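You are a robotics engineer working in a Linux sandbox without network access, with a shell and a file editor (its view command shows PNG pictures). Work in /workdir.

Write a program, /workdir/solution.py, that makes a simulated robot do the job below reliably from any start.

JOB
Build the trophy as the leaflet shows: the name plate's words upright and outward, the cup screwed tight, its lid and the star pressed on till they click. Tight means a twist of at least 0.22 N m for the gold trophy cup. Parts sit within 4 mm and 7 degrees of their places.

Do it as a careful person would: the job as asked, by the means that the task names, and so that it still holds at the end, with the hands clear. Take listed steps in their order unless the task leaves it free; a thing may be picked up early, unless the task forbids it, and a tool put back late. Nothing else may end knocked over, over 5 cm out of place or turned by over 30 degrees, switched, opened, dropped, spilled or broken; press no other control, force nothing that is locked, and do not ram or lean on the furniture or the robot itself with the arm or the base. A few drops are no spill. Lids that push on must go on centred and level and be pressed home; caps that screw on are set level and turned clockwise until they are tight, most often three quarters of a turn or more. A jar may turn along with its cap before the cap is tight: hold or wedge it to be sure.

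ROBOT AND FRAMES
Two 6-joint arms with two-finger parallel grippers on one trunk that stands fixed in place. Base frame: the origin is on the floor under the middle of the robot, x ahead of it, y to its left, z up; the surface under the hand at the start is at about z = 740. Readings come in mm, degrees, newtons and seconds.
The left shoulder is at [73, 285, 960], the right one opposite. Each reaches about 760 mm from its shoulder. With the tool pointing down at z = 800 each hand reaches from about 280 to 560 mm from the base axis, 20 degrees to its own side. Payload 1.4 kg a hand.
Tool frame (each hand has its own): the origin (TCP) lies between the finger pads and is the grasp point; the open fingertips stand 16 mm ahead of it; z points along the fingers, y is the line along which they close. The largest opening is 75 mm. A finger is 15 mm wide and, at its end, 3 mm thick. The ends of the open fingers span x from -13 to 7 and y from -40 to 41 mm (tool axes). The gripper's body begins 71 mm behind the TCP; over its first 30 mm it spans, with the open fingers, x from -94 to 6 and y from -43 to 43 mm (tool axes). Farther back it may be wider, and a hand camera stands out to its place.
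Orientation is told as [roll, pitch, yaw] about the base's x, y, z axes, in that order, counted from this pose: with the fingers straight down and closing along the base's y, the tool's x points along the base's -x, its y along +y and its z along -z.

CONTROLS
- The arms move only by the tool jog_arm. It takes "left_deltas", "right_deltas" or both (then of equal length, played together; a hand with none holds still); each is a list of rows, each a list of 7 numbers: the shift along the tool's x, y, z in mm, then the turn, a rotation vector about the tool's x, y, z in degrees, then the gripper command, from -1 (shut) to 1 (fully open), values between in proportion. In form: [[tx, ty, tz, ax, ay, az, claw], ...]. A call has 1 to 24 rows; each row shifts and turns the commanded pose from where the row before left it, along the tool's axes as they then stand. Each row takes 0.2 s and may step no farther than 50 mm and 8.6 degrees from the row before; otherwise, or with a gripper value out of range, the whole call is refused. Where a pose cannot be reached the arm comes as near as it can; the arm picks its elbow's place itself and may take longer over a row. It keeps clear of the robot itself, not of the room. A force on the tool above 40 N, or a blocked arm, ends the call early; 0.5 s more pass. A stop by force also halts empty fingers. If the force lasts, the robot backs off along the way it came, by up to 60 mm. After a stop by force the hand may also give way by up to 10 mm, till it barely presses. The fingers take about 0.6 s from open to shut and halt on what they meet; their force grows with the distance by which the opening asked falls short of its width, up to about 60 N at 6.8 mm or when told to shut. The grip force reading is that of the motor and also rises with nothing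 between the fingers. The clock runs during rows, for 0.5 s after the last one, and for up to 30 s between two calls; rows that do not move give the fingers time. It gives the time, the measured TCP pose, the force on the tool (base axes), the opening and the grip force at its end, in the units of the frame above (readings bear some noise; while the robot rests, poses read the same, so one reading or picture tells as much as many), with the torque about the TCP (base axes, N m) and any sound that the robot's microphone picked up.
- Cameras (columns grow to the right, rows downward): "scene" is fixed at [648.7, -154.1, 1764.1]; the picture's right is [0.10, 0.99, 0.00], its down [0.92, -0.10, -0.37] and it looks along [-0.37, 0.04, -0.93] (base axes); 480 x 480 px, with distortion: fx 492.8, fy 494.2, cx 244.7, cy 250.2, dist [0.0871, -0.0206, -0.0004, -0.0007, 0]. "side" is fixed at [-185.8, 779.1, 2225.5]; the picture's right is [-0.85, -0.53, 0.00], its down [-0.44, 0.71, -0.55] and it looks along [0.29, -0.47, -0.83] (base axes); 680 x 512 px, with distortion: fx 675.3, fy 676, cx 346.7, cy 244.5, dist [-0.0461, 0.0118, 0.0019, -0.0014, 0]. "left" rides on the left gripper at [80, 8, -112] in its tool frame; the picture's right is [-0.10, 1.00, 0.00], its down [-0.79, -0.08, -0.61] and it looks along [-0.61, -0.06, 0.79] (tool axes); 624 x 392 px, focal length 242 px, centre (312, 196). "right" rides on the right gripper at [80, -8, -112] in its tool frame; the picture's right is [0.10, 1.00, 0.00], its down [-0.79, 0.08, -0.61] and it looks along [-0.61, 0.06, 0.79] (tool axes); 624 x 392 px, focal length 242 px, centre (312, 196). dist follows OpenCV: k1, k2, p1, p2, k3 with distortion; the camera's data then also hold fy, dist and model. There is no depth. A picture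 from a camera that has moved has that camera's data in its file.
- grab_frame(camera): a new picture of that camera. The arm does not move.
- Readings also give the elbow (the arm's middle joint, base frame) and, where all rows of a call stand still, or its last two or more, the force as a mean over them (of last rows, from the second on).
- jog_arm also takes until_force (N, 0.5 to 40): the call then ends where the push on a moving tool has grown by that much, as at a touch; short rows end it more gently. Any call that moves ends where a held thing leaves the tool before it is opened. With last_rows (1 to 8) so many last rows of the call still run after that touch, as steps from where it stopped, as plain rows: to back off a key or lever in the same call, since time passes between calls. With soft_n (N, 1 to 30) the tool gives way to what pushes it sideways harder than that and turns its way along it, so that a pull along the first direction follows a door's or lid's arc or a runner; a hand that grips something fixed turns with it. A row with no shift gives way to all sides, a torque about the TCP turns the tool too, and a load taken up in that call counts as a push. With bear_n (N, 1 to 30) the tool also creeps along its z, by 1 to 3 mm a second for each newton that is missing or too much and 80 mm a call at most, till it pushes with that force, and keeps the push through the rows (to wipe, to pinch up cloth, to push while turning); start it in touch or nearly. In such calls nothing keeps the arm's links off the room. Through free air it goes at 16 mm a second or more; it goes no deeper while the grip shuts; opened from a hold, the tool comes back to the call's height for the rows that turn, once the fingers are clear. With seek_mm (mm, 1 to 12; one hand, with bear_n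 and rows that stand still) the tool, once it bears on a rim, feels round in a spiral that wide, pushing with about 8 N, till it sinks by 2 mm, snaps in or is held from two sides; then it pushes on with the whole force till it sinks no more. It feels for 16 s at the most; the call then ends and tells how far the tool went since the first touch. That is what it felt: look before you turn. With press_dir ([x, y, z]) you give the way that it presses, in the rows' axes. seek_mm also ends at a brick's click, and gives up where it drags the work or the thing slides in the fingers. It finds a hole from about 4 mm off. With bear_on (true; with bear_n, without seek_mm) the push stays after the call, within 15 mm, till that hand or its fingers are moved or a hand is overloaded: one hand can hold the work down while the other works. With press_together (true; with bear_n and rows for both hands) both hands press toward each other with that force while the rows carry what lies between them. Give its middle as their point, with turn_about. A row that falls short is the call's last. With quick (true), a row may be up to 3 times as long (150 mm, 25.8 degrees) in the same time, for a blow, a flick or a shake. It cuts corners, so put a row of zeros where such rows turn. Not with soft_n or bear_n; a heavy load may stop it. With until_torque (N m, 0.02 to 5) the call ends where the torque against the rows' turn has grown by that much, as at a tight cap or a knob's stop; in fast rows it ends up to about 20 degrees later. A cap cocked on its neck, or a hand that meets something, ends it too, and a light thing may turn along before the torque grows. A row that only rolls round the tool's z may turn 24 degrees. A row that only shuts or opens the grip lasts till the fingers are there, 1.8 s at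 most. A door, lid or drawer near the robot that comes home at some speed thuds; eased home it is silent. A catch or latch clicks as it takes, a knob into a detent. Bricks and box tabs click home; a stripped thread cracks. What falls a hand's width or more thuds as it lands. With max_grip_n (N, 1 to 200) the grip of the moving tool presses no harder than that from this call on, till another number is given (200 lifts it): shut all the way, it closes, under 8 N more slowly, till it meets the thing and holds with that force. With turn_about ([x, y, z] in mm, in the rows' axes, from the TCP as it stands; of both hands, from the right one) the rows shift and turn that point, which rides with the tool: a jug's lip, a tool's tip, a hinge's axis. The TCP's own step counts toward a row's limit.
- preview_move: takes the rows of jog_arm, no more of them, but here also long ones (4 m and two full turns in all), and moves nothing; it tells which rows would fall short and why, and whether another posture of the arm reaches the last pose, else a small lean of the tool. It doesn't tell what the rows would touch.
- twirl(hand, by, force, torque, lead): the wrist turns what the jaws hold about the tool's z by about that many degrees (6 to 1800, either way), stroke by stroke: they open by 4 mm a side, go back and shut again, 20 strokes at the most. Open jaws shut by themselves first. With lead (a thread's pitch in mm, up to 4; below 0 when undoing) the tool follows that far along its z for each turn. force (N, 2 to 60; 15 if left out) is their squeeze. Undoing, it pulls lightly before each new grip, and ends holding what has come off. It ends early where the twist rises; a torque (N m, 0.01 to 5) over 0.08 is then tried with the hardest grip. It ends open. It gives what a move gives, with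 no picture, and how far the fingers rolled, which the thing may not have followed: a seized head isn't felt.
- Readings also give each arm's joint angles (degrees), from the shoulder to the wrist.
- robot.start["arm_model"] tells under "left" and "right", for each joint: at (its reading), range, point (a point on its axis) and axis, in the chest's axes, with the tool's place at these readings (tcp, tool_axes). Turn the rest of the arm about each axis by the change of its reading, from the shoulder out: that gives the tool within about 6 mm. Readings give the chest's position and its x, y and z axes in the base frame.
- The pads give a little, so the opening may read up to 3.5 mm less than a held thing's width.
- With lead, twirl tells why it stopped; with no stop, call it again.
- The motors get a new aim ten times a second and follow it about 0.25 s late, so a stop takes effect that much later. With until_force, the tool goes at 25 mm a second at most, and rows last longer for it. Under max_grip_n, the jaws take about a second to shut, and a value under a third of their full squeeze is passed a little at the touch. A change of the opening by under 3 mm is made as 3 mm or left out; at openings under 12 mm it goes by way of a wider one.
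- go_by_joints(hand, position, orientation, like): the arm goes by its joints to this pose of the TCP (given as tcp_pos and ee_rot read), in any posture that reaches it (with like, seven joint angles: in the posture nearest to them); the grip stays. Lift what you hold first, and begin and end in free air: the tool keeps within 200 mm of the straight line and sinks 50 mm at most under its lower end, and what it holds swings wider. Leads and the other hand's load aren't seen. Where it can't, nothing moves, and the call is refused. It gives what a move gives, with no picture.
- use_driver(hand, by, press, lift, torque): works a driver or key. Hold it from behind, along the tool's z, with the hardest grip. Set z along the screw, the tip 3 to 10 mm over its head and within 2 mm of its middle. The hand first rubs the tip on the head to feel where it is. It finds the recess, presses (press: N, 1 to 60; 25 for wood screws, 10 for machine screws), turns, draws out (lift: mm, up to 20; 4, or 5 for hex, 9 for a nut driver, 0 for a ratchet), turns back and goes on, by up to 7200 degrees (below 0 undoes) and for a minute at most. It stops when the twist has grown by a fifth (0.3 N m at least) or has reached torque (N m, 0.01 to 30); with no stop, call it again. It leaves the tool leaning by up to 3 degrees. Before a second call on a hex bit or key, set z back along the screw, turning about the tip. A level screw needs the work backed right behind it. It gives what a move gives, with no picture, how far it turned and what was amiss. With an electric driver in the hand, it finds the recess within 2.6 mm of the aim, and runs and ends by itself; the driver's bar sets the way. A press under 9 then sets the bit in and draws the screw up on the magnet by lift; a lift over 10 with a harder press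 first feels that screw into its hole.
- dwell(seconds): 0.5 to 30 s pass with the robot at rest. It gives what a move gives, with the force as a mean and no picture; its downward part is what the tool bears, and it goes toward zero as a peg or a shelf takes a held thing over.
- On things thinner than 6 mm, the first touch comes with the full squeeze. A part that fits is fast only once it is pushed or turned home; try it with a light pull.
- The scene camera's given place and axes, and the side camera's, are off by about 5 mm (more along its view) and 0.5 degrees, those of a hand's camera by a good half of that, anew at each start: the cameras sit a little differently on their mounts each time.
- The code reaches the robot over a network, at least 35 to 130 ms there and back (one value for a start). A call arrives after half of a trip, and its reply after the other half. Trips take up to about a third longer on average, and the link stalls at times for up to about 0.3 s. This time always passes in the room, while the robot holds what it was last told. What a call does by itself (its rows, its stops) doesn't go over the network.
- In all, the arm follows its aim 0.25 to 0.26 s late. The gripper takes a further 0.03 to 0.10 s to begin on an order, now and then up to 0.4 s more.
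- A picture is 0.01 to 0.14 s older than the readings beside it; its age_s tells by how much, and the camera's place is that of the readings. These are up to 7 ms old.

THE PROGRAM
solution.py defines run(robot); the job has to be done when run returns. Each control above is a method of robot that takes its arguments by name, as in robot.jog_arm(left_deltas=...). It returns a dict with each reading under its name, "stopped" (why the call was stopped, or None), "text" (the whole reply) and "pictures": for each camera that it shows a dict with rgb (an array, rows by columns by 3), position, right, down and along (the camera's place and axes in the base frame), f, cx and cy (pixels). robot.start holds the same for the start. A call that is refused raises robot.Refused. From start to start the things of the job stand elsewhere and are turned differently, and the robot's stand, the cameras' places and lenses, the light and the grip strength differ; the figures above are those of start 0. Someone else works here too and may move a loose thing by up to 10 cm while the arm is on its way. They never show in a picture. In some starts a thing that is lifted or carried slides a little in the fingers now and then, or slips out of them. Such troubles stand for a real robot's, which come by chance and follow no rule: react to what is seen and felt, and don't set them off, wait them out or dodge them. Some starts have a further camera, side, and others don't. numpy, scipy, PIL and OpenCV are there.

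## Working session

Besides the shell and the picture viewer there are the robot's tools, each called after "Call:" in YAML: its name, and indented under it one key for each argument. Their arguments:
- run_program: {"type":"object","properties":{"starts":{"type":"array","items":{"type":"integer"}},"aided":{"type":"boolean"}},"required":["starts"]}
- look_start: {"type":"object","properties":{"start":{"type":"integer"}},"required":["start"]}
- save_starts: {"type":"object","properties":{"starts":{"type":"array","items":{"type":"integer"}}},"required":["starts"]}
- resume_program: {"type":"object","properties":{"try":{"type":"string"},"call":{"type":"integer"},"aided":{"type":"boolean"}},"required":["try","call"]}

Start 0 reads:
clock: 0.0
left_tcp_pos: [273.7, 17.1, 968.5]
left_ee_rot: [0.4, -0.7, -0.3]
left_contact_force: [-0.4, 0.0, -0.4]
left_torque: [0.0, -0.02, 0.0]
left_opening: 75.0
left_gripper_force: 0.1
left_joint angles: [48.0, 24.6, 0.0, 77.1, 78.1, 90.7, 47.7]
left_elbow: [147.0, 203.1, 1200.0]
right_tcp_pos: [308.6, -250.0, 967.7]
right_ee_rot: [0.8, -1.4, -0.1]
right_contact_force: [-0.3, -0.1, 0.3]
right_torque: [0.0, -0.04, 0.01]
right_opening: 75.0
right_gripper_force: 0.0
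right_joint angles: [9.4, 4.1, 0.0, 102.9, 71.4, 89.4, 9.4]
right_elbow: [97.9, -294.0, 1223.1]
chest position: [0.2, -0.1, 960.0]
chest axes: [[1.0, -0.0004, 0.0], [0.0004, 1.0, 0.0], [0.0, 0.0, 1.0]]
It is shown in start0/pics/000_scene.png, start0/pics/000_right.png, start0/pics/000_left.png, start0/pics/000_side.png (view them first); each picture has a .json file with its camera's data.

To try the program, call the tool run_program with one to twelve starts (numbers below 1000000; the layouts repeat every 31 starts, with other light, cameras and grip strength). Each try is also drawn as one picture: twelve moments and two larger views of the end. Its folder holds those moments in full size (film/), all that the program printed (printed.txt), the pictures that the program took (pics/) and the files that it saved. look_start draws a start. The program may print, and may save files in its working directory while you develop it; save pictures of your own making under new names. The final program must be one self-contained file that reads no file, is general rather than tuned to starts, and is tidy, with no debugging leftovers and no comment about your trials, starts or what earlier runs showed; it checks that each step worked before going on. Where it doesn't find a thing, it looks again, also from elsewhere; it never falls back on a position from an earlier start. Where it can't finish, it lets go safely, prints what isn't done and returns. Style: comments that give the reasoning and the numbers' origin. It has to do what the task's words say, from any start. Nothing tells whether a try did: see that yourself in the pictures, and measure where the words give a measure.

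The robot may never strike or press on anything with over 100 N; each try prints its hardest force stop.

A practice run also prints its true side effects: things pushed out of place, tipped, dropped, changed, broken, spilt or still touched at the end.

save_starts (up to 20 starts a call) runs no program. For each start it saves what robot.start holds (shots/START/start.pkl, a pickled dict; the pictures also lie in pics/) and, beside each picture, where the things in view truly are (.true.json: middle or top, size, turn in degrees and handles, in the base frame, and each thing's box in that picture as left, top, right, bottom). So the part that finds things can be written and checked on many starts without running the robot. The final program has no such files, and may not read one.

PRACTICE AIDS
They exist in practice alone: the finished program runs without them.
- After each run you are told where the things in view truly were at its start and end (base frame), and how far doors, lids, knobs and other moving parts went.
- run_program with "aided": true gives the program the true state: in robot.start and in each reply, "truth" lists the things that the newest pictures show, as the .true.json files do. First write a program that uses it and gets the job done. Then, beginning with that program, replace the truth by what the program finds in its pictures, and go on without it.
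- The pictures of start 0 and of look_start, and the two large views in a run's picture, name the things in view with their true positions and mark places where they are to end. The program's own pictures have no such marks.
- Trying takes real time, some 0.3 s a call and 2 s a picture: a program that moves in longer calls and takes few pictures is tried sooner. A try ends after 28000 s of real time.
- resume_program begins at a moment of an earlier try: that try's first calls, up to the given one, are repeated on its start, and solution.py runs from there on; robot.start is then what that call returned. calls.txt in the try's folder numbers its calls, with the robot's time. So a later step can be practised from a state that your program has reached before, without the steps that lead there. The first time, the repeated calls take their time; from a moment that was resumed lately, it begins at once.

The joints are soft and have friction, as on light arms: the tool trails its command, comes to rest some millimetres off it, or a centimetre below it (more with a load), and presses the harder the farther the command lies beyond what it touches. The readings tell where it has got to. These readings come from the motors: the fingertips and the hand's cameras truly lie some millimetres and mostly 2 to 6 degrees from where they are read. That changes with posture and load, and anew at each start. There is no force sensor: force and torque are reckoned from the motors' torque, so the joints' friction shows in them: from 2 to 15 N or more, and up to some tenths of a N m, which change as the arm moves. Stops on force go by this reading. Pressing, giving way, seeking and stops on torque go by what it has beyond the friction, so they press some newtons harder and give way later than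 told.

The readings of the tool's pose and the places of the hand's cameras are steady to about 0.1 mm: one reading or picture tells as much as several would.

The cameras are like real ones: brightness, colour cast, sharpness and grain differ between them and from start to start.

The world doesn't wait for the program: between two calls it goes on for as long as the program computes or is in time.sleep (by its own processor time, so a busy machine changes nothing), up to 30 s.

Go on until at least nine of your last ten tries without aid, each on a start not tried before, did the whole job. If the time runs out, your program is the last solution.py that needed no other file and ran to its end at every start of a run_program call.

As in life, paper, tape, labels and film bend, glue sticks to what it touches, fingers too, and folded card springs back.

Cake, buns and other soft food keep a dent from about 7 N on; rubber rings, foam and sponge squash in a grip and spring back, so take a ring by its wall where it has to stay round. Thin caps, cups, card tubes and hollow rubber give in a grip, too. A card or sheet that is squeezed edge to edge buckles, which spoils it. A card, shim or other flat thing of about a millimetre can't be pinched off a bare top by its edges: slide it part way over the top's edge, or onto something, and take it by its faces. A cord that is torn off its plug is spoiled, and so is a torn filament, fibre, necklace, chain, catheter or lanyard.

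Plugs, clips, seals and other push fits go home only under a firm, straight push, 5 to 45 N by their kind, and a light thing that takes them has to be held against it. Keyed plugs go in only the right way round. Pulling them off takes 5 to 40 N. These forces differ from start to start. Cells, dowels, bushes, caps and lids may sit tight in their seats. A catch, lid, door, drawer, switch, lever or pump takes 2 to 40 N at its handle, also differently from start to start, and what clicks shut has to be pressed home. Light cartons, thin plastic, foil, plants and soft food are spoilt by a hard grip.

```bash
cd /workdir; ls -laR . | head -50; nproc; free -g; python3 -c "import numpy, scipy, cv2, PIL; print(numpy.__version__, scipy.__version__, cv2.__version__, PIL.__version__)"; python3 --version; pip list 2>/dev/null
```

```text
.:
total 16
drwxr-xr-x  4 agent agent 4096 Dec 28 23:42 .
drwxr-xr-x 22 root  root  4096 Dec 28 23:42 ..
drwxr-xr-x  2 agent agent 4096 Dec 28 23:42 pics
drwxr-xr-x  3 agent agent 4096 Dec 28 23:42 start0

./pics:
total 8
drwxr-xr-x 2 agent agent 4096 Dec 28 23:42 .
drwxr-xr-x 4 agent agent 4096 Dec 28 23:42 ..

./start0:
total 12
drwxr-xr-x 3 agent agent 4096 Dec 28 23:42 .
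drwxr-xr-x 4 agent agent 4096 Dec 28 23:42 ..
drwxr-xr-x 2 agent agent 4096 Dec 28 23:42 pics

./start0/pics:
total 1532
drwxr-xr-x 2 agent agent   4096 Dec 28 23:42 .
drwxr-xr-x 3 agent agent   4096 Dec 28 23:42 ..
-rw-r--r-- 1 agent agent    196 Jan  1  1970 000_left.json
-rw-r--r-- 1 agent agent 337904 Jan  1  1970 000_left.png
-rw-r--r-- 1 agent agent    197 Jan  1  1970 000_right.json
-rw-r--r-- 1 agent agent 350979 Jan  1  1970 000_right.png
-rw-r--r-- 1 agent agent    276 Jan  1  1970 000_scene.json
-rw-r--r-- 1 agent agent 332255 Jan  1  1970 000_scene.png
-rw-r--r-- 1 agent agent    276 Jan  1  1970 000_side.json
-rw-r--r-- 1 agent agent 513867 Jan  1  1970 000_side.png
2
               total        used        free      shared  buff/cache   available
Mem:               3           0           3           0           0           3
Swap:              0           0           0
2.3.5 1.16.1 4.12.0 12.3.0
Python 3.13.15
```

View /workdir/start0/pics/000_scene.png

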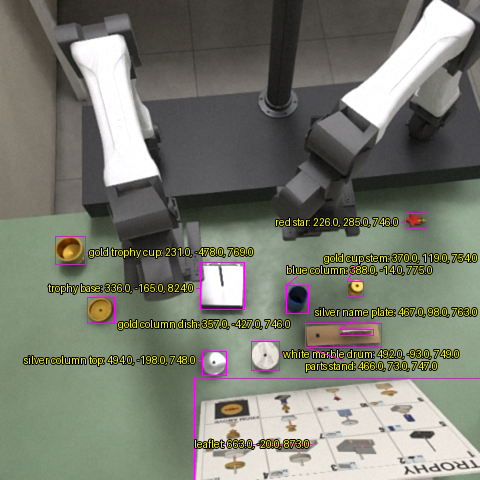

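View /workdir/start0/pics/000_right.png

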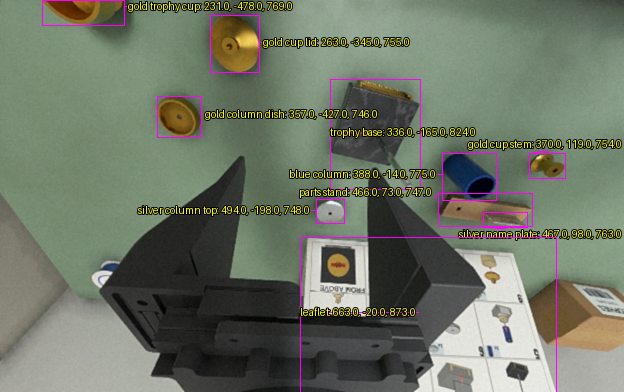

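View /workdir/start0/pics/000_left.png

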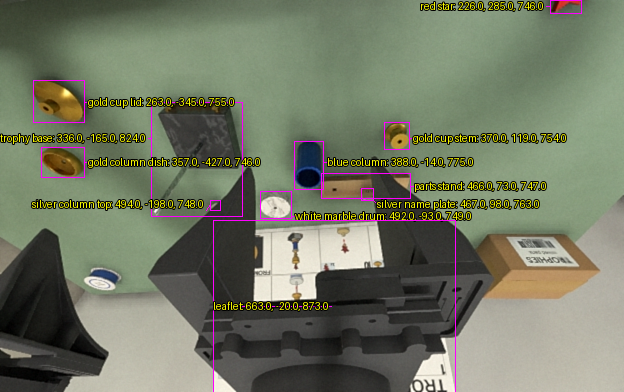

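View /workdir/start0/pics/000_side.png

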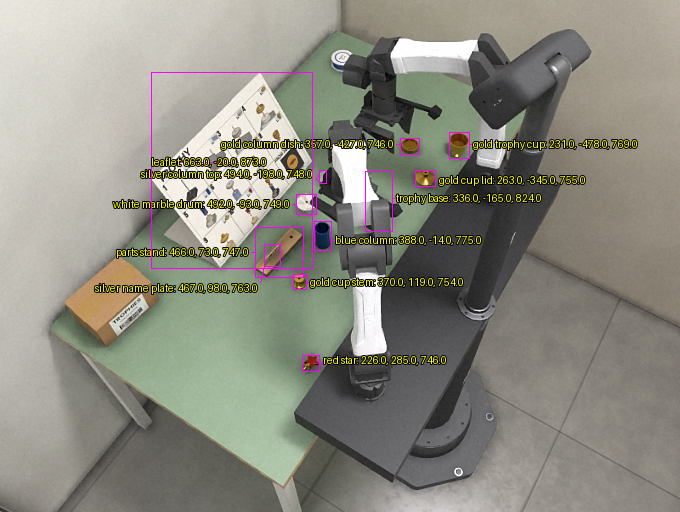

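Call:
save_starts:
  starts: [0,1,2,3,4,5,6,7,8,9,10,11,12,13,14,15,16,17,18,19]

```text
shots/0: start.pkl, pics/000_scene.true.json, pics/000_right.true.json, pics/000_left.true.json, pics/000_side.true.json
shots/1: start.pkl, pics/000_scene.true.json, pics/000_right.true.json, pics/000_left.true.json, pics/000_side.true.json
shots/2: start.pkl, pics/000_scene.true.json, pics/000_right.true.json, pics/000_left.true.json, pics/000_side.true.json
shots/3: start.pkl, pics/000_scene.true.json, pics/000_right.true.json, pics/000_left.true.json, pics/000_side.true.json
shots/4: start.pkl, pics/000_scene.true.json, pics/000_right.true.json, pics/000_left.true.json, pics/000_side.true.json
shots/5: start.pkl, pics/000_scene.true.json, pics/000_right.true.json, pics/000_left.true.json, pics/000_side.true.json
shots/6: start.pkl, pics/000_scene.true.json, pics/000_right.true.json, pics/000_left.true.json, pics/000_side.true.json
shots/7: start.pkl, pics/000_scene.true.json, pics/000_right.true.json, pics/000_left.true.json, pics/000_side.true.json
shots/8: start.pkl, pics/000_scene.true.json, pics/000_right.true.json, pics/000_left.true.json, pics/000_side.true.json
shots/9: start.pkl, pics/000_scene.true.json, pics/000_right.true.json, pics/000_left.true.json, pics/000_side.true.json
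shots/10: start.pkl, pics/000_scene.true.json, pics/000_right.true.json, pics/000_left.true.json, pics/000_side.true.json
shots/11: start.pkl, pics/000_scene.true.json, pics/000_right.true.json, pics/000_left.true.json, pics/000_side.true.json
shots/12: start.pkl, pics/000_scene.true.json, pics/000_right.true.json, pics/000_left.true.json, pics/000_side.true.json
shots/13: start.pkl, pics/000_scene.true.json, pics/000_right.true.json, pics/000_left.true.json, pics/000_side.true.json
shots/14: start.pkl, pics/000_scene.true.json, pics/000_right.true.json, pics/000_left.true.json, pics/000_side.true.json
shots/15: start.pkl, pics/000_scene.true.json, pics/000_right.true.json, pics/000_left.true.json, pics/000_side.true.json
shots/16: start.pkl, pics/000_scene.true.json, pics/000_right.true.json, pics/000_left.true.json, pics/000_side.true.json
shots/17: start.pkl, pics/000_scene.true.json, pics/000_right.true.json, pics/000_left.true.json, pics/000_side.true.json
shots/18: start.pkl, pics/000_scene.true.json, pics/000_right.true.json, pics/000_left.true.json, pics/000_side.true.json
shots/19: start.pkl, pics/000_scene.true.json, pics/000_right.true.json, pics/000_left.true.json, pics/000_side.true.json
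```

```bash
cd /workdir; cat start0/pics/*.json; ls -R shots | head -40
```

```text
{"position": [192.8, 25.4, 1078.7], "right": [0.1037, 0.9946, 0.0099], "down": [0.7798, -0.0874, 0.6198], "along": [0.6174, -0.0564, -0.7846], "f": 241.9, "cx": 312.0, "cy": 196.0, "age_s": 0.025}{"position": [225.9, -259.3, 1077.6], "right": [-0.0958, 0.9954, 0.0139], "down": [0.7721, 0.0655, 0.6321], "along": [0.6282, 0.0713, -0.7747], "f": 241.9, "cx": 312.0, "cy": 196.0, "age_s": 0.024}{"position": [648.7, -154.1, 1764.1], "right": [0.1032, 0.9947, 0.0], "down": [0.9249, -0.0959, -0.3679], "along": [-0.3659, 0.0379, -0.9299], "f": 492.8, "cx": 244.7, "cy": 250.2, "fy": 494.2, "dist": [0.0871, -0.0206, -0.0004, -0.0007, 0], "model": "radial", "age_s": 0.031}{"position": [-185.8, 779.1, 2225.5], "right": [-0.8497, -0.5272, 0.0], "down": [-0.4402, 0.7095, -0.5503], "along": [0.2901, -0.4676, -0.835], "f": 675.3, "cx": 346.7, "cy": 244.5, "fy": 676.0, "dist": [-0.0461, 0.0118, 0.0019, -0.0014, 0], "model": "radial", "age_s": 0.034}shots:
0
1
10
11
12
13
14
15
16
17
18
19
2
3
4
5
6
7
8
9

shots/0:
pics
start.pkl

shots/0/pics:
000_left.json
000_left.png
000_left.true.json
000_right.json
000_right.png
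000_right.true.json
000_scene.json
000_scene.png
000_scene.true.json
000_side.json
000_side.png
000_side.true.json
```

Call:
save_starts:
  starts: [20,21,22,23,24,25,26,27,28,29,30]

```text
shots/20: start.pkl, pics/000_scene.true.json, pics/000_right.true.json, pics/000_left.true.json, pics/000_side.true.json
shots/21: start.pkl, pics/000_scene.true.json, pics/000_right.true.json, pics/000_left.true.json, pics/000_side.true.json
shots/22: start.pkl, pics/000_scene.true.json, pics/000_right.true.json, pics/000_left.true.json, pics/000_side.true.json
shots/23: start.pkl, pics/000_scene.true.json, pics/000_right.true.json, pics/000_left.true.json, pics/000_side.true.json
shots/24: start.pkl, pics/000_scene.true.json, pics/000_right.true.json, pics/000_left.true.json, pics/000_side.true.json
shots/25: start.pkl, pics/000_scene.true.json, pics/000_right.true.json, pics/000_left.true.json, pics/000_side.true.json
shots/26: start.pkl, pics/000_scene.true.json, pics/000_right.true.json, pics/000_left.true.json, pics/000_side.true.json
shots/27: start.pkl, pics/000_scene.true.json, pics/000_right.true.json, pics/000_left.true.json, pics/000_side.true.json
shots/28: start.pkl, pics/000_scene.true.json, pics/000_right.true.json, pics/000_left.true.json, pics/000_side.true.json
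shots/29: start.pkl, pics/000_scene.true.json, pics/000_right.true.json, pics/000_left.true.json, pics/000_side.true.json
shots/30: start.pkl, pics/000_scene.true.json, pics/000_right.true.json, pics/000_left.true.json, pics/000_side.true.json
```

```bash
cd /workdir; cat shots/0/pics/000_scene.true.json; echo; python3 -c "
import pickle
s=pickle.load(open('shots/0/start.pkl','rb'))
for k,v in s.items():
    if k=='pictures':
        for c,p in v.items(): print(c,{a:(b if a!='rgb' else b.shape) for a,b in p.items()})
    else: print(k,':',v)
"
```

```text
{"time_s": 0.0, "things": [{"name": "trophy base", "centre": [336.0, -165.0, 824.0], "size": [90.0, 95.0, 169.0], "yaw": -98.0, "tilt": 0, "foot_top_z": [740.0, 909.0], "box": [200, 262, 244, 309]}, {"name": "silver name plate", "centre": [467.0, 98.0, 763.0], "size": [62.0, 2.0, 38.0], "yaw": -94.0, "tilt": 2, "foot_top_z": [744.0, 782.0], "box": [339, 329, 373, 335]}, {"name": "white marble drum", "centre": [492.0, -93.0, 749.0], "size": [56.0, 56.0, 18.0], "yaw": -76.0, "tilt": 0, "foot_top_z": [740.0, 758.0], "box": [251, 341, 279, 370]}, {"name": "gold column dish", "centre": [357.0, -427.0, 746.0], "size": [54.0, 54.0, 12.0], "yaw": -138.0, "tilt": 0, "foot_top_z": [740.0, 752.0], "box": [87, 297, 114, 323]}, {"name": "blue column", "centre": [388.0, -14.0, 775.0], "size": [40.0, 40.0, 70.0], "yaw": -54.0, "tilt": 0, "foot_top_z": [740.0, 810.0], "box": [286, 285, 308, 313]}, {"name": "silver column top", "centre": [494.0, -198.0, 748.0], "size": [48.0, 48.0, 16.0], "yaw": 39.0, "tilt": 0, "foot_top_z": [740.0, 756.0], "box": [202, 351, 226, 375]}, {"name": "gold cup stem", "centre": [370.0, 119.0, 754.0], "size": [32.0, 32.0, 28.0], "yaw": 31.0, "tilt": 0, "foot_top_z": [740.0, 768.0], "box": [347, 281, 363, 296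]}, {"name": "gold trophy cup", "centre": [231.0, -478.0, 769.0], "size": [55.0, 55.0, 58.0], "yaw": -164.0, "tilt": 0, "foot_top_z": [740.0, 798.0], "box": [55, 236, 85, 264]}, {"name": "gold cup lid", "centre": [263.0, -345.0, 755.0], "size": [56.0, 56.0, 30.0], "yaw": -144.0, "tilt": 0, "foot_top_z": [740.0, 770.0]}, {"name": "red star", "centre": [226.0, 285.0, 746.0], "size": [36.0, 14.0, 49.0], "yaw": -9.0, "tilt": 95, "foot_top_z": [736.0, 756.0], "box": [405, 213, 427, 228]}, {"name": "parts stand", "centre": [466.0, 73.0, 747.0], "size": [150.0, 40.0, 14.0], "yaw": -94.0, "tilt": 0, "foot_top_z": [740.0, 754.0], "box": [305, 323, 381, 347]}, {"name": "leaflet", "centre": [663.0, -20.0, 873.0], "size": [420.0, 193.0, 265.0], "yaw": -90.0, "tilt": 0, "foot_top_z": [740.0, 1005.0], "box": [194, 378, 496, 505]}]}
stopped : None
text : clock: 0.0
left_tcp_pos: [273.7, 17.1, 968.5]
left_ee_rot: [0.4, -0.7, -0.3]
left_contact_force: [-0.4, 0.0, -0.4]
left_torque: [0.0, -0.02, 0.0]
left_opening: 75.0
left_gripper_force: 0.1
left_joint angles: [48.0, 24.6, 0.0, 77.1, 78.1, 90.7, 47.7]
left_elbow: [147.0, 203.1, 1200.0]
right_tcp_pos: [308.6, -250.0, 967.7]
right_ee_rot: [0.8, -1.4, -0.1]
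right_contact_force: [-0.3, -0.1, 0.3]
right_torque: [0.0, -0.04, 0.01]
right_opening: 75.0
right_gripper_force: 0.0
right_joint angles: [9.4, 4.1, 0.0, 102.9, 71.4, 89.4, 9.4]
right_elbow: [97.9, -294.0, 1223.1]
chest position: [0.2, -0.1, 960.0]
chest axes: [[1.0, -0.0004, 0.0], [0.0004, 1.0, 0.0], [0.0, 0.0, 1.0]]
clock : 0.0
left_tcp_pos : [273.7, 17.1, 968.5]
left_ee_rot : [0.4, -0.7, -0.3]
left_contact_force : [-0.4, 0.0, -0.4]
left_torque : [0.0, -0.02, 0.0]
left_opening : 75.0
left_gripper_force : 0.1
left_joint angles : [48.0, 24.6, 0.0, 77.1, 78.1, 90.7, 47.7]
left_elbow : [147.0, 203.1, 1200.0]
right_tcp_pos : [308.6, -250.0, 967.7]
right_ee_rot : [0.8, -1.4, -0.1]
right_contact_force : [-0.3, -0.1, 0.3]
right_torque : [0.0, -0.04, 0.01]
right_opening : 75.0
right_gripper_force : 0.0
right_joint angles : [9.4, 4.1, 0.0, 102.9, 71.4, 89.4, 9.4]
right_elbow : [97.9, -294.0, 1223.1]
chest position : [0.2, -0.1, 960.0]
chest axes : [[1.0, -0.0004, 0.0], [0.0004, 1.0, 0.0], [0.0, 0.0, 1.0]]
scene {'position': array([ 648.7, -154.1, 1764.1]), 'right': array([0.1032, 0.9947, 0.    ]), 'down': array([ 0.9249, -0.0959, -0.3679]), 'along': array([-0.3659,  0.0379, -0.9299]), 'f': 492.8, 'cx': 244.7, 'cy': 250.2, 'fy': 494.2, 'dist': array([ 0.0871, -0.0206, -0.0004, -0.0007,  0.    ]), 'model': 'radial', 'age_s': 0.031, 'rgb': (480, 480, 3)}
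right {'position': array([ 225.9, -259.3, 1077.6]), 'right': array([-0.0958,  0.9954,  0.0139]), 'down': array([0.7721, 0.0655, 0.6321]), 'along': array([ 0.6282,  0.0713, -0.7747]), 'f': 241.9, 'cx': 312.0, 'cy': 196.0, 'age_s': 0.024, 'rgb': (392, 624, 3)}
left {'position': array([ 192.8,   25.4, 1078.7]), 'right': array([0.1037, 0.9946, 0.0099]), 'down': array([ 0.7798, -0.0874,  0.6198]), 'along': array([ 0.6174, -0.0564, -0.7846]), 'f': 241.9, 'cx': 312.0, 'cy': 196.0, 'age_s': 0.025, 'rgb': (392, 624, 3)}
side {'position': array([-185.8,  779.1, 2225.5]), 'right': array([-0.8497, -0.5272,  0.    ]), 'down': array([-0.4402,  0.7095, -0.5503]), 'along': array([ 0.2901, -0.4676, -0.835 ]), 'f': 675.3, 'cx': 346.7, 'cy': 244.5, 'fy': 676.0, 'dist': array([-0.0461,  0.0118,  0.0019, -0.0014,  0.    ]), 'model': 'radial', 'age_s': 0.034, 'rgb': (512, 680, 3)}
arm_model : {'left': {'at': [48.01, 24.59, 0.0, 77.1, 78.15, 90.74, 47.72], 'range': [[-148.0, 173.0], [-88.0, 118.0], [0.0, 0.0], [2.0, 175.0], [-88.0, 88.0], [2.0, 178.0], [-118.0, 118.0]], 'point': [[60.0, 300.0, -40.9], [73.4, 285.1, 0.0], [73.4, 285.1, 0.0], [146.9, 203.5, 240.0], [315.5, 16.1, 249.2], [342.1, -13.4, 175.3], [316.1, 16.2, 139.9]], 'axis': [[0.0, 0.0, -1.0], [0.7433, 0.669, 0.0], [0.0, 0.0, 0.0], [0.7433, 0.669, 0.0], [0.7433, 0.669, 0.0], [0.669, -0.7432, 0.0028], [-0.0115, -0.0065, 0.9999]], 'slides': [False, False, False, False, False, False, False], 'tcp': [273.6, 17.3, 8.4], 'tool_axes': [[-0.9999, 0.0051, -0.0114], [0.005, 1.0, 0.0066], [0.0115, 0.0065, -0.9999]]}, 'right': {'at': [9.38, 4.1, 0.0, 102.92, 71.44, 89.43, 9.43], 'range': [[-148.0, 173.0], [-88.0, 118.0], [0.0, 0.0], [2.0, 175.0], [-88.0, 88.0], [2.0, 178.0], [-118.0, 118.0]], 'point': [[60.0, -300.0, -40.9], [79.7, -296.7, 0.0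], [79.7, -296.7, 0.0], [98.4, -293.6, 263.3], [346.8, -252.6, 249.0], [387.7, -245.8, 176.0], [349.7, -251.8, 139.7]], 'axis': [[0.0, 0.0, 1.0], [-0.1631, 0.9866, 0.0], [0.0, 0.0, 0.0], [-0.1631, 0.9866, 0.0], [-0.1631, 0.9866, 0.0], [-0.9863, -0.163, -0.0269], [0.0249, 0.0142, -0.9996]], 'slides': [False, False, False, False, False, False, False], 'tcp': [308.9, -249.9, 7.7], 'tool_axes': [[-0.9997, 0.0008, -0.0249], [0.0004, 0.9999, 0.0142], [0.0249, 0.0142, -0.9996]]}}
```

```bash
cd /workdir; mkdir -p tmp; cat > mont.py <<'E'
import sys, numpy as np
from PIL import Image, ImageDraw
def mont(files, out, cols=4, scale=1.0, crop=None, labels=None):
    ims=[Image.open(f).convert('RGB') if isinstance(f,str) else Image.fromarray(f) for f in files]
    if crop: ims=[i.crop(crop) for i in ims]
    ims=[i.resize((int(i.width*scale),int(i.height*scale)),Image.LANCZOS) for i in ims]
    w=max(i.width for i in ims); h=max(i.height for i in ims)
    rows=(len(ims)+cols-1)//cols
    M=Image.new('RGB',(w*cols,h*rows))
    d=ImageDraw.Draw(M)
    for k,i in enumerate(ims):
        M.paste(i,((k%cols)*w,(k//cols)*h))
        lab=labels[k] if labels else (files[k] if isinstance(files[k],str) else str(k))
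        d.text(((k%cols)*w+2,(k//cols)*h+2),str(lab)[-40:],fill=(255,0,255))
    M.save(out)
E
python3 -c "
from mont import mont
mont([f'shots/{i}/pics/000_scene.png' for i in range(12)],'tmp/a.png',4,1.0)
mont([f'shots/{i}/pics/000_scene.png' for i in range(12,24)],'tmp/b.png',4,1.0)
mont([f'shots/{i}/pics/000_scene.png' for i in range(24,31)],'tmp/c.png',4,1.0)
mont([f'shots/0/pics/000_scene.png'],'tmp/d.png',1,5.0,crop=(180,370,480,480))
mont([f'shots/0/pics/000_side.png'],'tmp/e.png',1,5.0,crop=(140,60,330,280))
"
```

```text
(no output)
```

View /workdir/tmp/a.png

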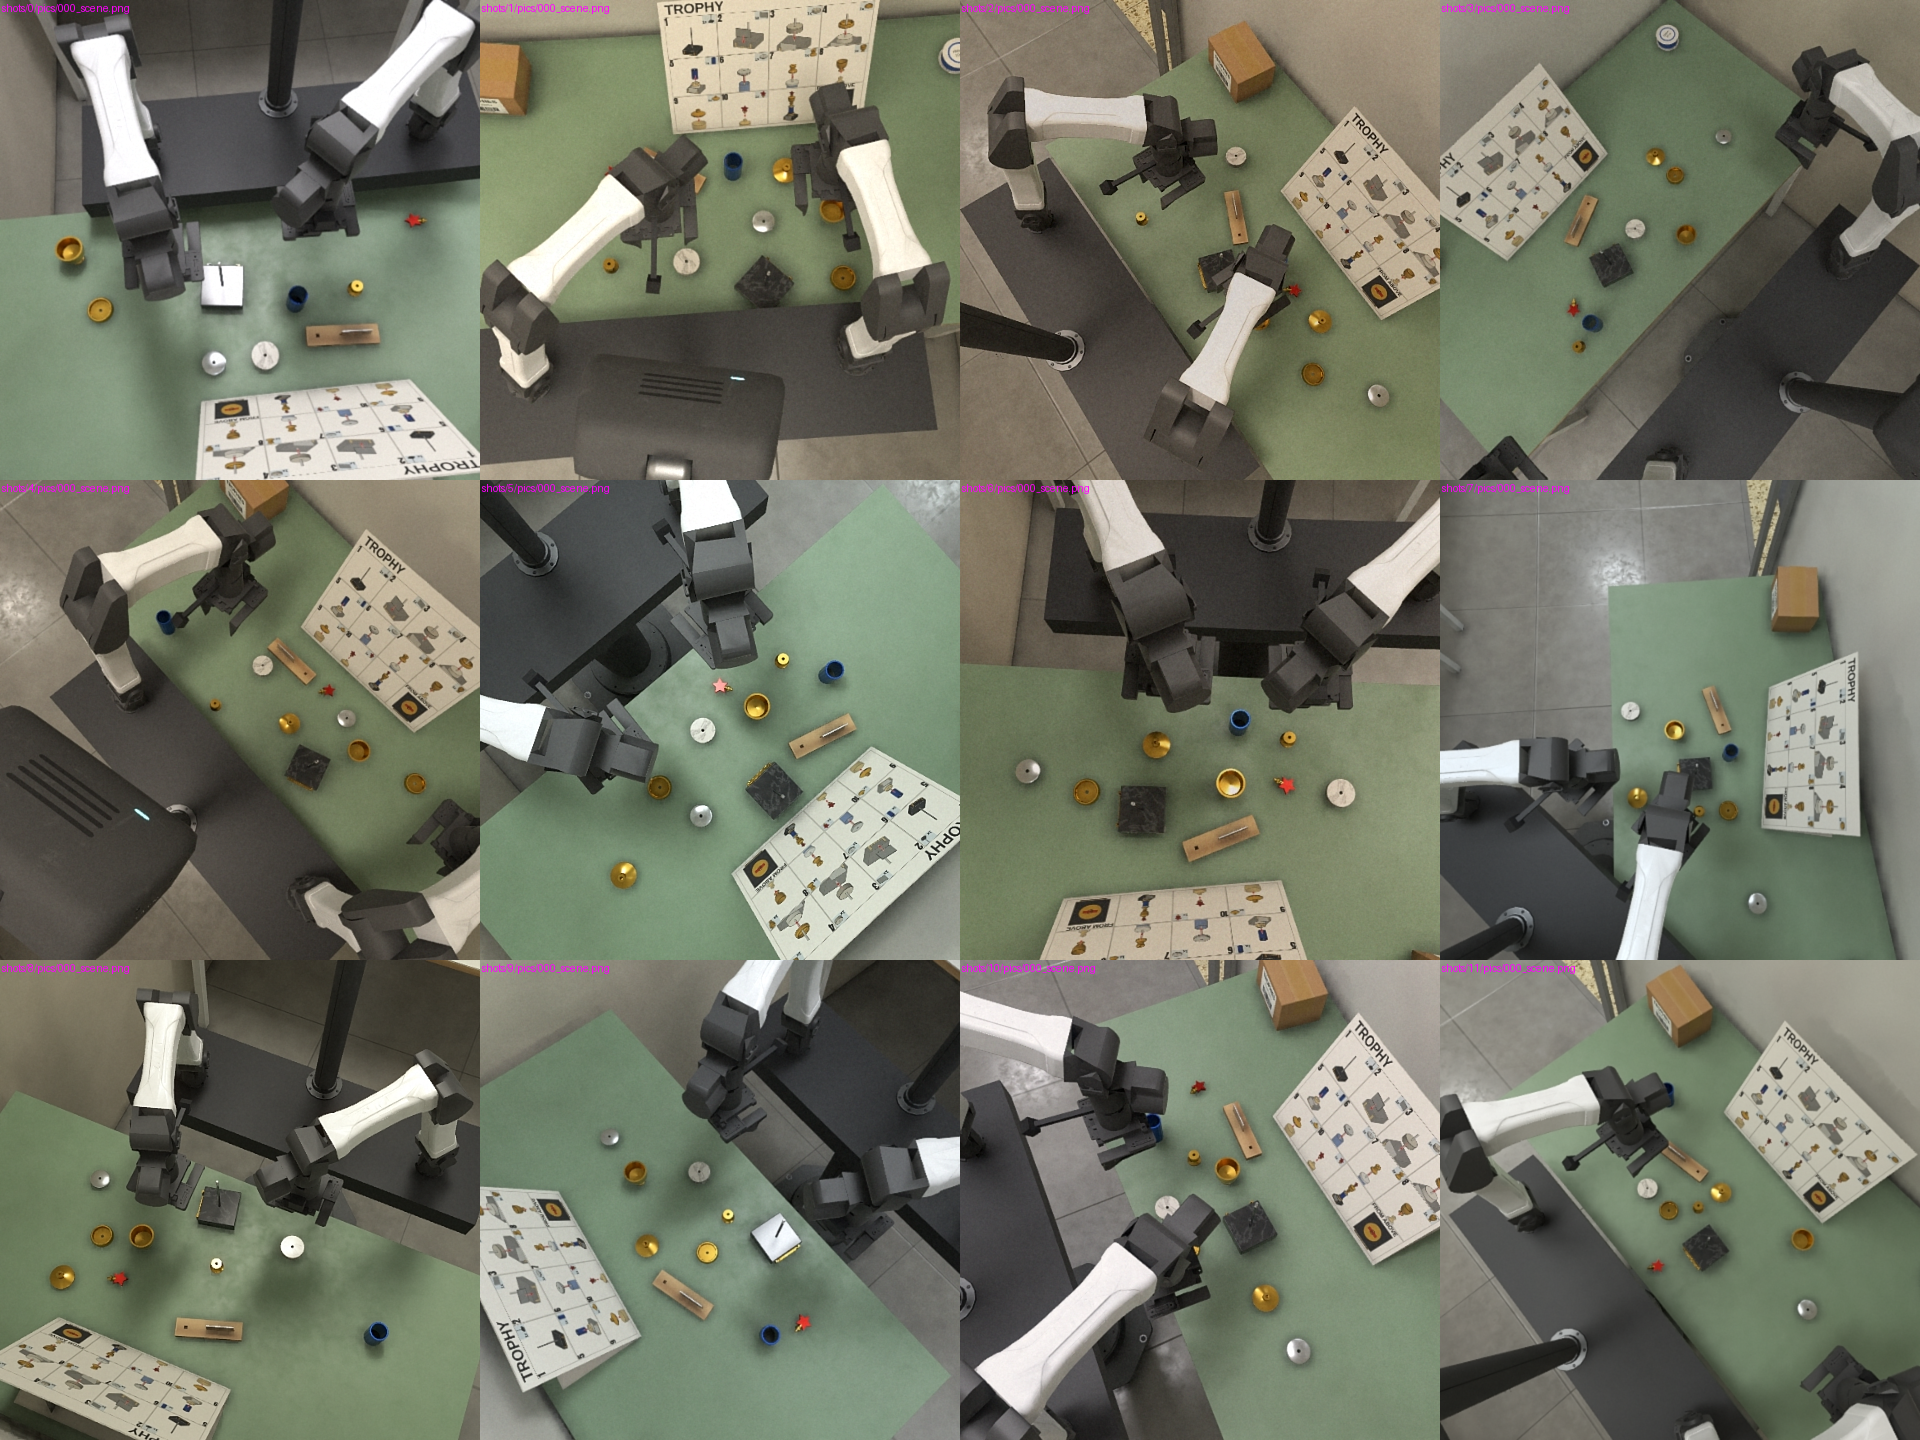

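View /workdir/tmp/e.png

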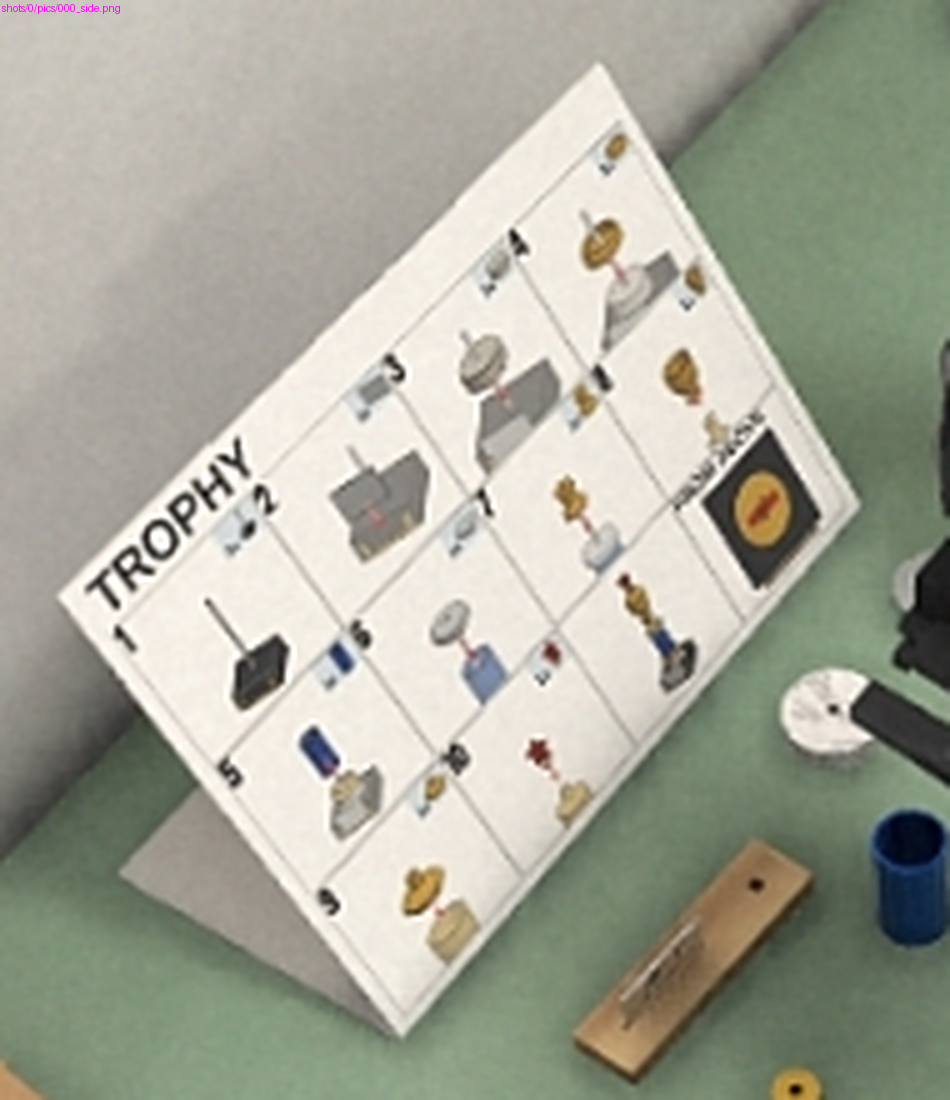

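View /workdir/tmp/b.png

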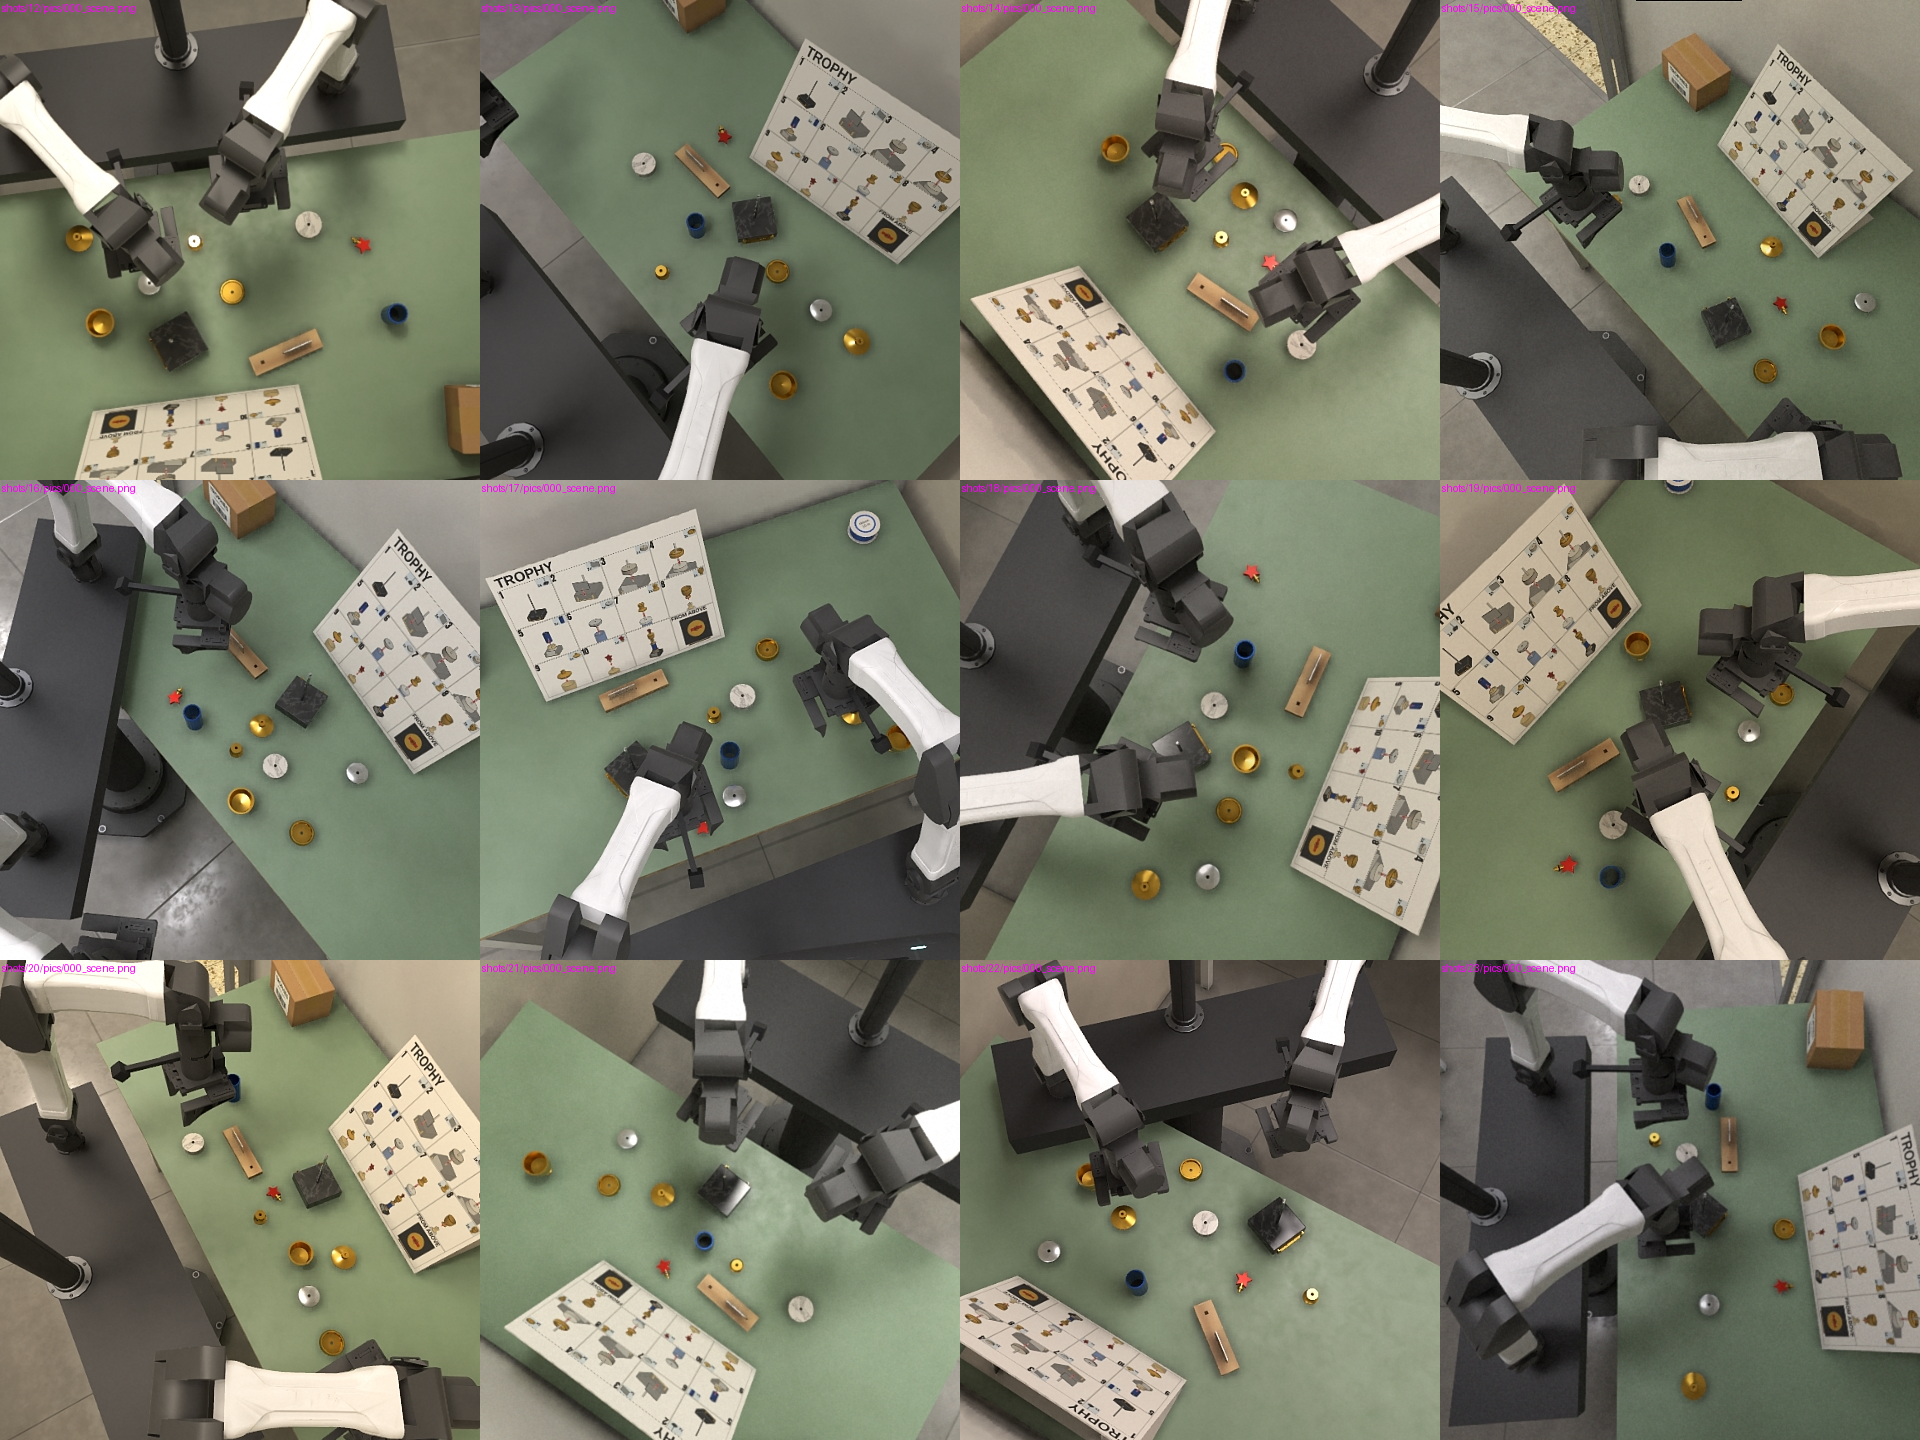

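```bash
cd /workdir; cat > truth.py <<'E'
import json,glob,pickle
def truth(s):
    T={}
    for f in sorted(glob.glob(f'/workdir/shots/{s}/pics/*.true.json')):
        for t in json.load(open(f))['things']:
            T.setdefault(t['name'],t)
    return T
def start(s): return pickle.load(open(f'/workdir/shots/{s}/start.pkl','rb'))
E
python3 -c "
from truth import *
import numpy as np
names=['trophy base','silver name plate','parts stand','red star','leaflet']
for s in range(31):
    T=truth(s); S=start(s)
    print(s,' | '.join('%s y%d t%d'%([int(c) for c in T[n]['centre']],T[n]['yaw'],T[n]['tilt']) if n in T else '-' for n in names), len(T), 'side' in S['pictures'])
allT={}
for s in range(31):
    for n,t in truth(s).items(): allT.setdefault(n,[]).append(t)
for n,l in allT.items():
    c=np.array([t['centre'] for t in l]); sz=np.array([t['size'] for t in l])
    print(n,len(l),c.min(0),c.max(0),sz.min(0),sz.max(0),set(t['tilt'] for t in l), set(k for t in l for k in t)-{'name','centre','size','yaw','tilt','foot_top_z','box'})
"
```

```text
0 [336, -165, 824] y-98 t0 | [467, 98, 763] y-94 t2 | [466, 73, 747] y-94 t0 | [226, 285, 746] y-9 t95 | [663, -20, 873] y-90 t0 12 True
1 [224, -150, 824] y44 t0 | [503, 53, 763] y-122 t2 | [490, 31, 747] y-122 t0 | [491, 161, 746] y47 t95 | [675, -186, 873] y-89 t0 12 True
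2 [352, -35, 824] y-110 t0 | [490, 82, 763] y-117 t2 | [479, 60, 747] y-117 t0 | [478, -183, 746] y51 t95 | [712, -162, 873] y-92 t0 12 True
3 [511, 77, 824] y71 t0 | [656, 66, 763] y-67 t2 | - | [501, 229, 746] y-135 t95 | - 10 True
4 [280, -112, 824] y-68 t0 | [452, 154, 763] y-88 t2 | [454, 129, 747] y-88 t0 | [468, 3, 746] y60 t95 | [646, -21, 873] y-88 t0 12 True
5 [628, 55, 824] y-88 t0 | [617, 242, 763] y-104 t2 | [612, 217, 747] y-104 t0 | [381, 121, 746] y-58 t95 | - 11 True
6 [512, -230, 824] y1 t0 | [549, -47, 763] y-66 t2 | [559, -70, 747] y-66 t0 | [447, 56, 746] y156 t95 | - 11 True
7 [500, -76, 824] y-135 t0 | [705, 24, 763] y-120 t2 | - | [375, -92, 746] y-45 t95 | - 10 True
8 [316, -122, 824] y13 t0 | [580, 2, 763] y-71 t2 | [589, -21, 747] y-71 t0 | [567, -265, 746] y-158 t95 | - 11 True
9 [412, 34, 824] y174 t0 | [661, 16, 763] y-73 t2 | [669, -8, 747] y-73 t0 | [498, 219, 746] y-85 t95 | - 11 True
10 [545, -64, 824] y-177 t0 | [635, 188, 763] y-92 t2 | [635, 163, 747] y-92 t0 | [584, 316, 746] y112 t95 | - 11 True
11 [351, -21, 824] y-94 t0 | [463, 231, 763] y-79 t2 | [469, 206, 747] y-79 t0 | [221, 28, 746] y63 t95 | - 11 True
12 [529, -82, 824] y22 t0 | [574, 159, 763] y-75 t2 | [581, 135, 747] y-75 t0 | [381, 326, 746] y140 t95 | [741, -61, 873] y-91 t0 12 True
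13 [587, 61, 824] y-32 t0 | [577, 260, 763] y-88 t2 | - | [677, 272, 746] y-20 t95 | - 10 True
14 [456, -114, 824] y177 t0 | [467, 117, 763] y-78 t2 | [472, 92, 747] y-78 t0 | [350, 105, 746] y-3 t95 | [739, 44, 873] y-93 t0 12 True
15 [409, -252, 824] y159 t0 | [551, 11, 763] y-107 t2 | [544, -13, 747] y-107 t0 | [539, -316, 746] y157 t95 | - 11 True
16 [575, 62, 824] y148 t0 | [407, 200, 763] y-46 t2 | [424, 182, 747] y-46 t0 | [275, 55, 746] y-30 t95 | - 11 True
17 [477, 128, 824] y-156 t0 | [653, 97, 763] y-85 t2 | [656, 72, 747] y-85 t0 | [323, 29, 746] y-142 t95 | - 11 True
18 [387, 2, 824] y148 t0 | [559, 271, 763] y-89 t2 | [560, 246, 747] y-89 t0 | [356, 412, 746] y-122 t95 | - 11 True
19 [495, -37, 824] y-39 t0 | [570, 187, 763] y-112 t2 | [561, 164, 747] y-112 t0 | [464, 343, 746] y-39 t95 | - 11 True
20 [541, -21, 824] y174 t0 | [424, 173, 763] y-91 t2 | [424, 148, 747] y-91 t0 | [440, 7, 746] y-171 t95 | - 11 True
21 [410, -79, 824] y-96 t0 | [623, 91, 763] y-97 t2 | [621, 66, 747] y-97 t0 | [636, -95, 746] y-34 t95 | - 11 True
22 [458, 76, 824] y112 t0 | [676, -111, 763] y-173 t2 | [651, -115, 747] y-173 t0 | [555, -30, 746] y-126 t95 | [635, -409, 873] y-136 t0 12 True
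23 [436, -9, 824] y46 t0 | [514, 200, 763] y-92 t2 | [513, 175, 747] y-92 t0 | [617, -195, 746] y-93 t95 | - 11 True
24 [494, -16, 824] y-119 t0 | [566, 164, 763] y-93 t2 | [565, 139, 747] y-93 t0 | [345, -161, 746] y46 t95 | - 11 True
25 [405, 18, 824] y56 t0 | [599, 149, 763] y-88 t2 | [601, 125, 747] y-88 t0 | [343, 313, 746] y-8 t95 | - 11 True
26 [504, 24, 824] y69 t0 | [643, 153, 763] y-86 t2 | [645, 128, 747] y-86 t0 | [430, -86, 746] y-98 t95 | - 11 True
27 [433, -155, 824] y10 t0 | [610, 102, 763] y-69 t2 | [620, 79, 747] y-69 t0 | [663, -103, 746] y-80 t95 | - 11 True
28 [315, -37, 824] y121 t0 | [422, 302, 763] y-94 t2 | [420, 277, 747] y-94 t0 | [388, -157, 746] y-100 t95 | - 11 True
29 [476, -185, 824] y-135 t0 | [565, 153, 763] y-80 t2 | - | [588, -109, 746] y-24 t95 | - 10 True
30 [498, -108, 824] y-79 t0 | [619, 259, 763] y-70 t2 | - | [519, 398, 746] y-176 t95 | - 10 True
trophy base 31 [ 224. -252.  824.] [628. 128. 824.] [ 90.  95. 169.] [ 90.  95. 169.] {0} set()
silver name plate 31 [ 407. -111.  763.] [705. 302. 763.] [62.  2. 38.] [62.  2. 38.] {2} set()
white marble drum 31 [ 286. -225.  749.] [627. 336. 749.] [56. 56. 18.] [56. 56. 18.] {0} set()
gold column dish 31 [ 229. -427.  746.] [647. 140. 746.] [54. 54. 12.] [54. 54. 12.] {0} set()
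blue column 31 [ 265. -245.  775.] [610. 433. 775.] [40. 40. 70.] [40. 40. 70.] {0} set()
silver column top 31 [ 268. -493.  748.] [706. 120. 748.] [48. 48. 16.] [48. 48. 16.] {0} set()
gold cup stem 31 [ 216. -153.  754.] [638. 315. 754.] [32. 32. 28.] [32. 32. 28.] {0} set()
gold trophy cup 31 [ 231. -478.  769.] [619. 145. 769.] [55. 55. 58.] [55. 55. 58.] {0} set()
gold cup lid 31 [ 263. -403.  755.] [664.  68. 755.] [56. 56. 30.] [56. 56. 30.] {0} set()
red star 31 [ 221. -316.  746.] [677. 412. 746.] [36. 14. 49.] [36. 14. 49.] {95} set()
parts stand 26 [ 420. -115.  747.] [669. 277. 747.] [150.  40.  14.] [150.  40.  14.] {0} set()
leaflet 7 [ 635. -409.  873.] [741.  44. 873.] [420. 193. 265.] [420. 193. 265.] {0} set()
```

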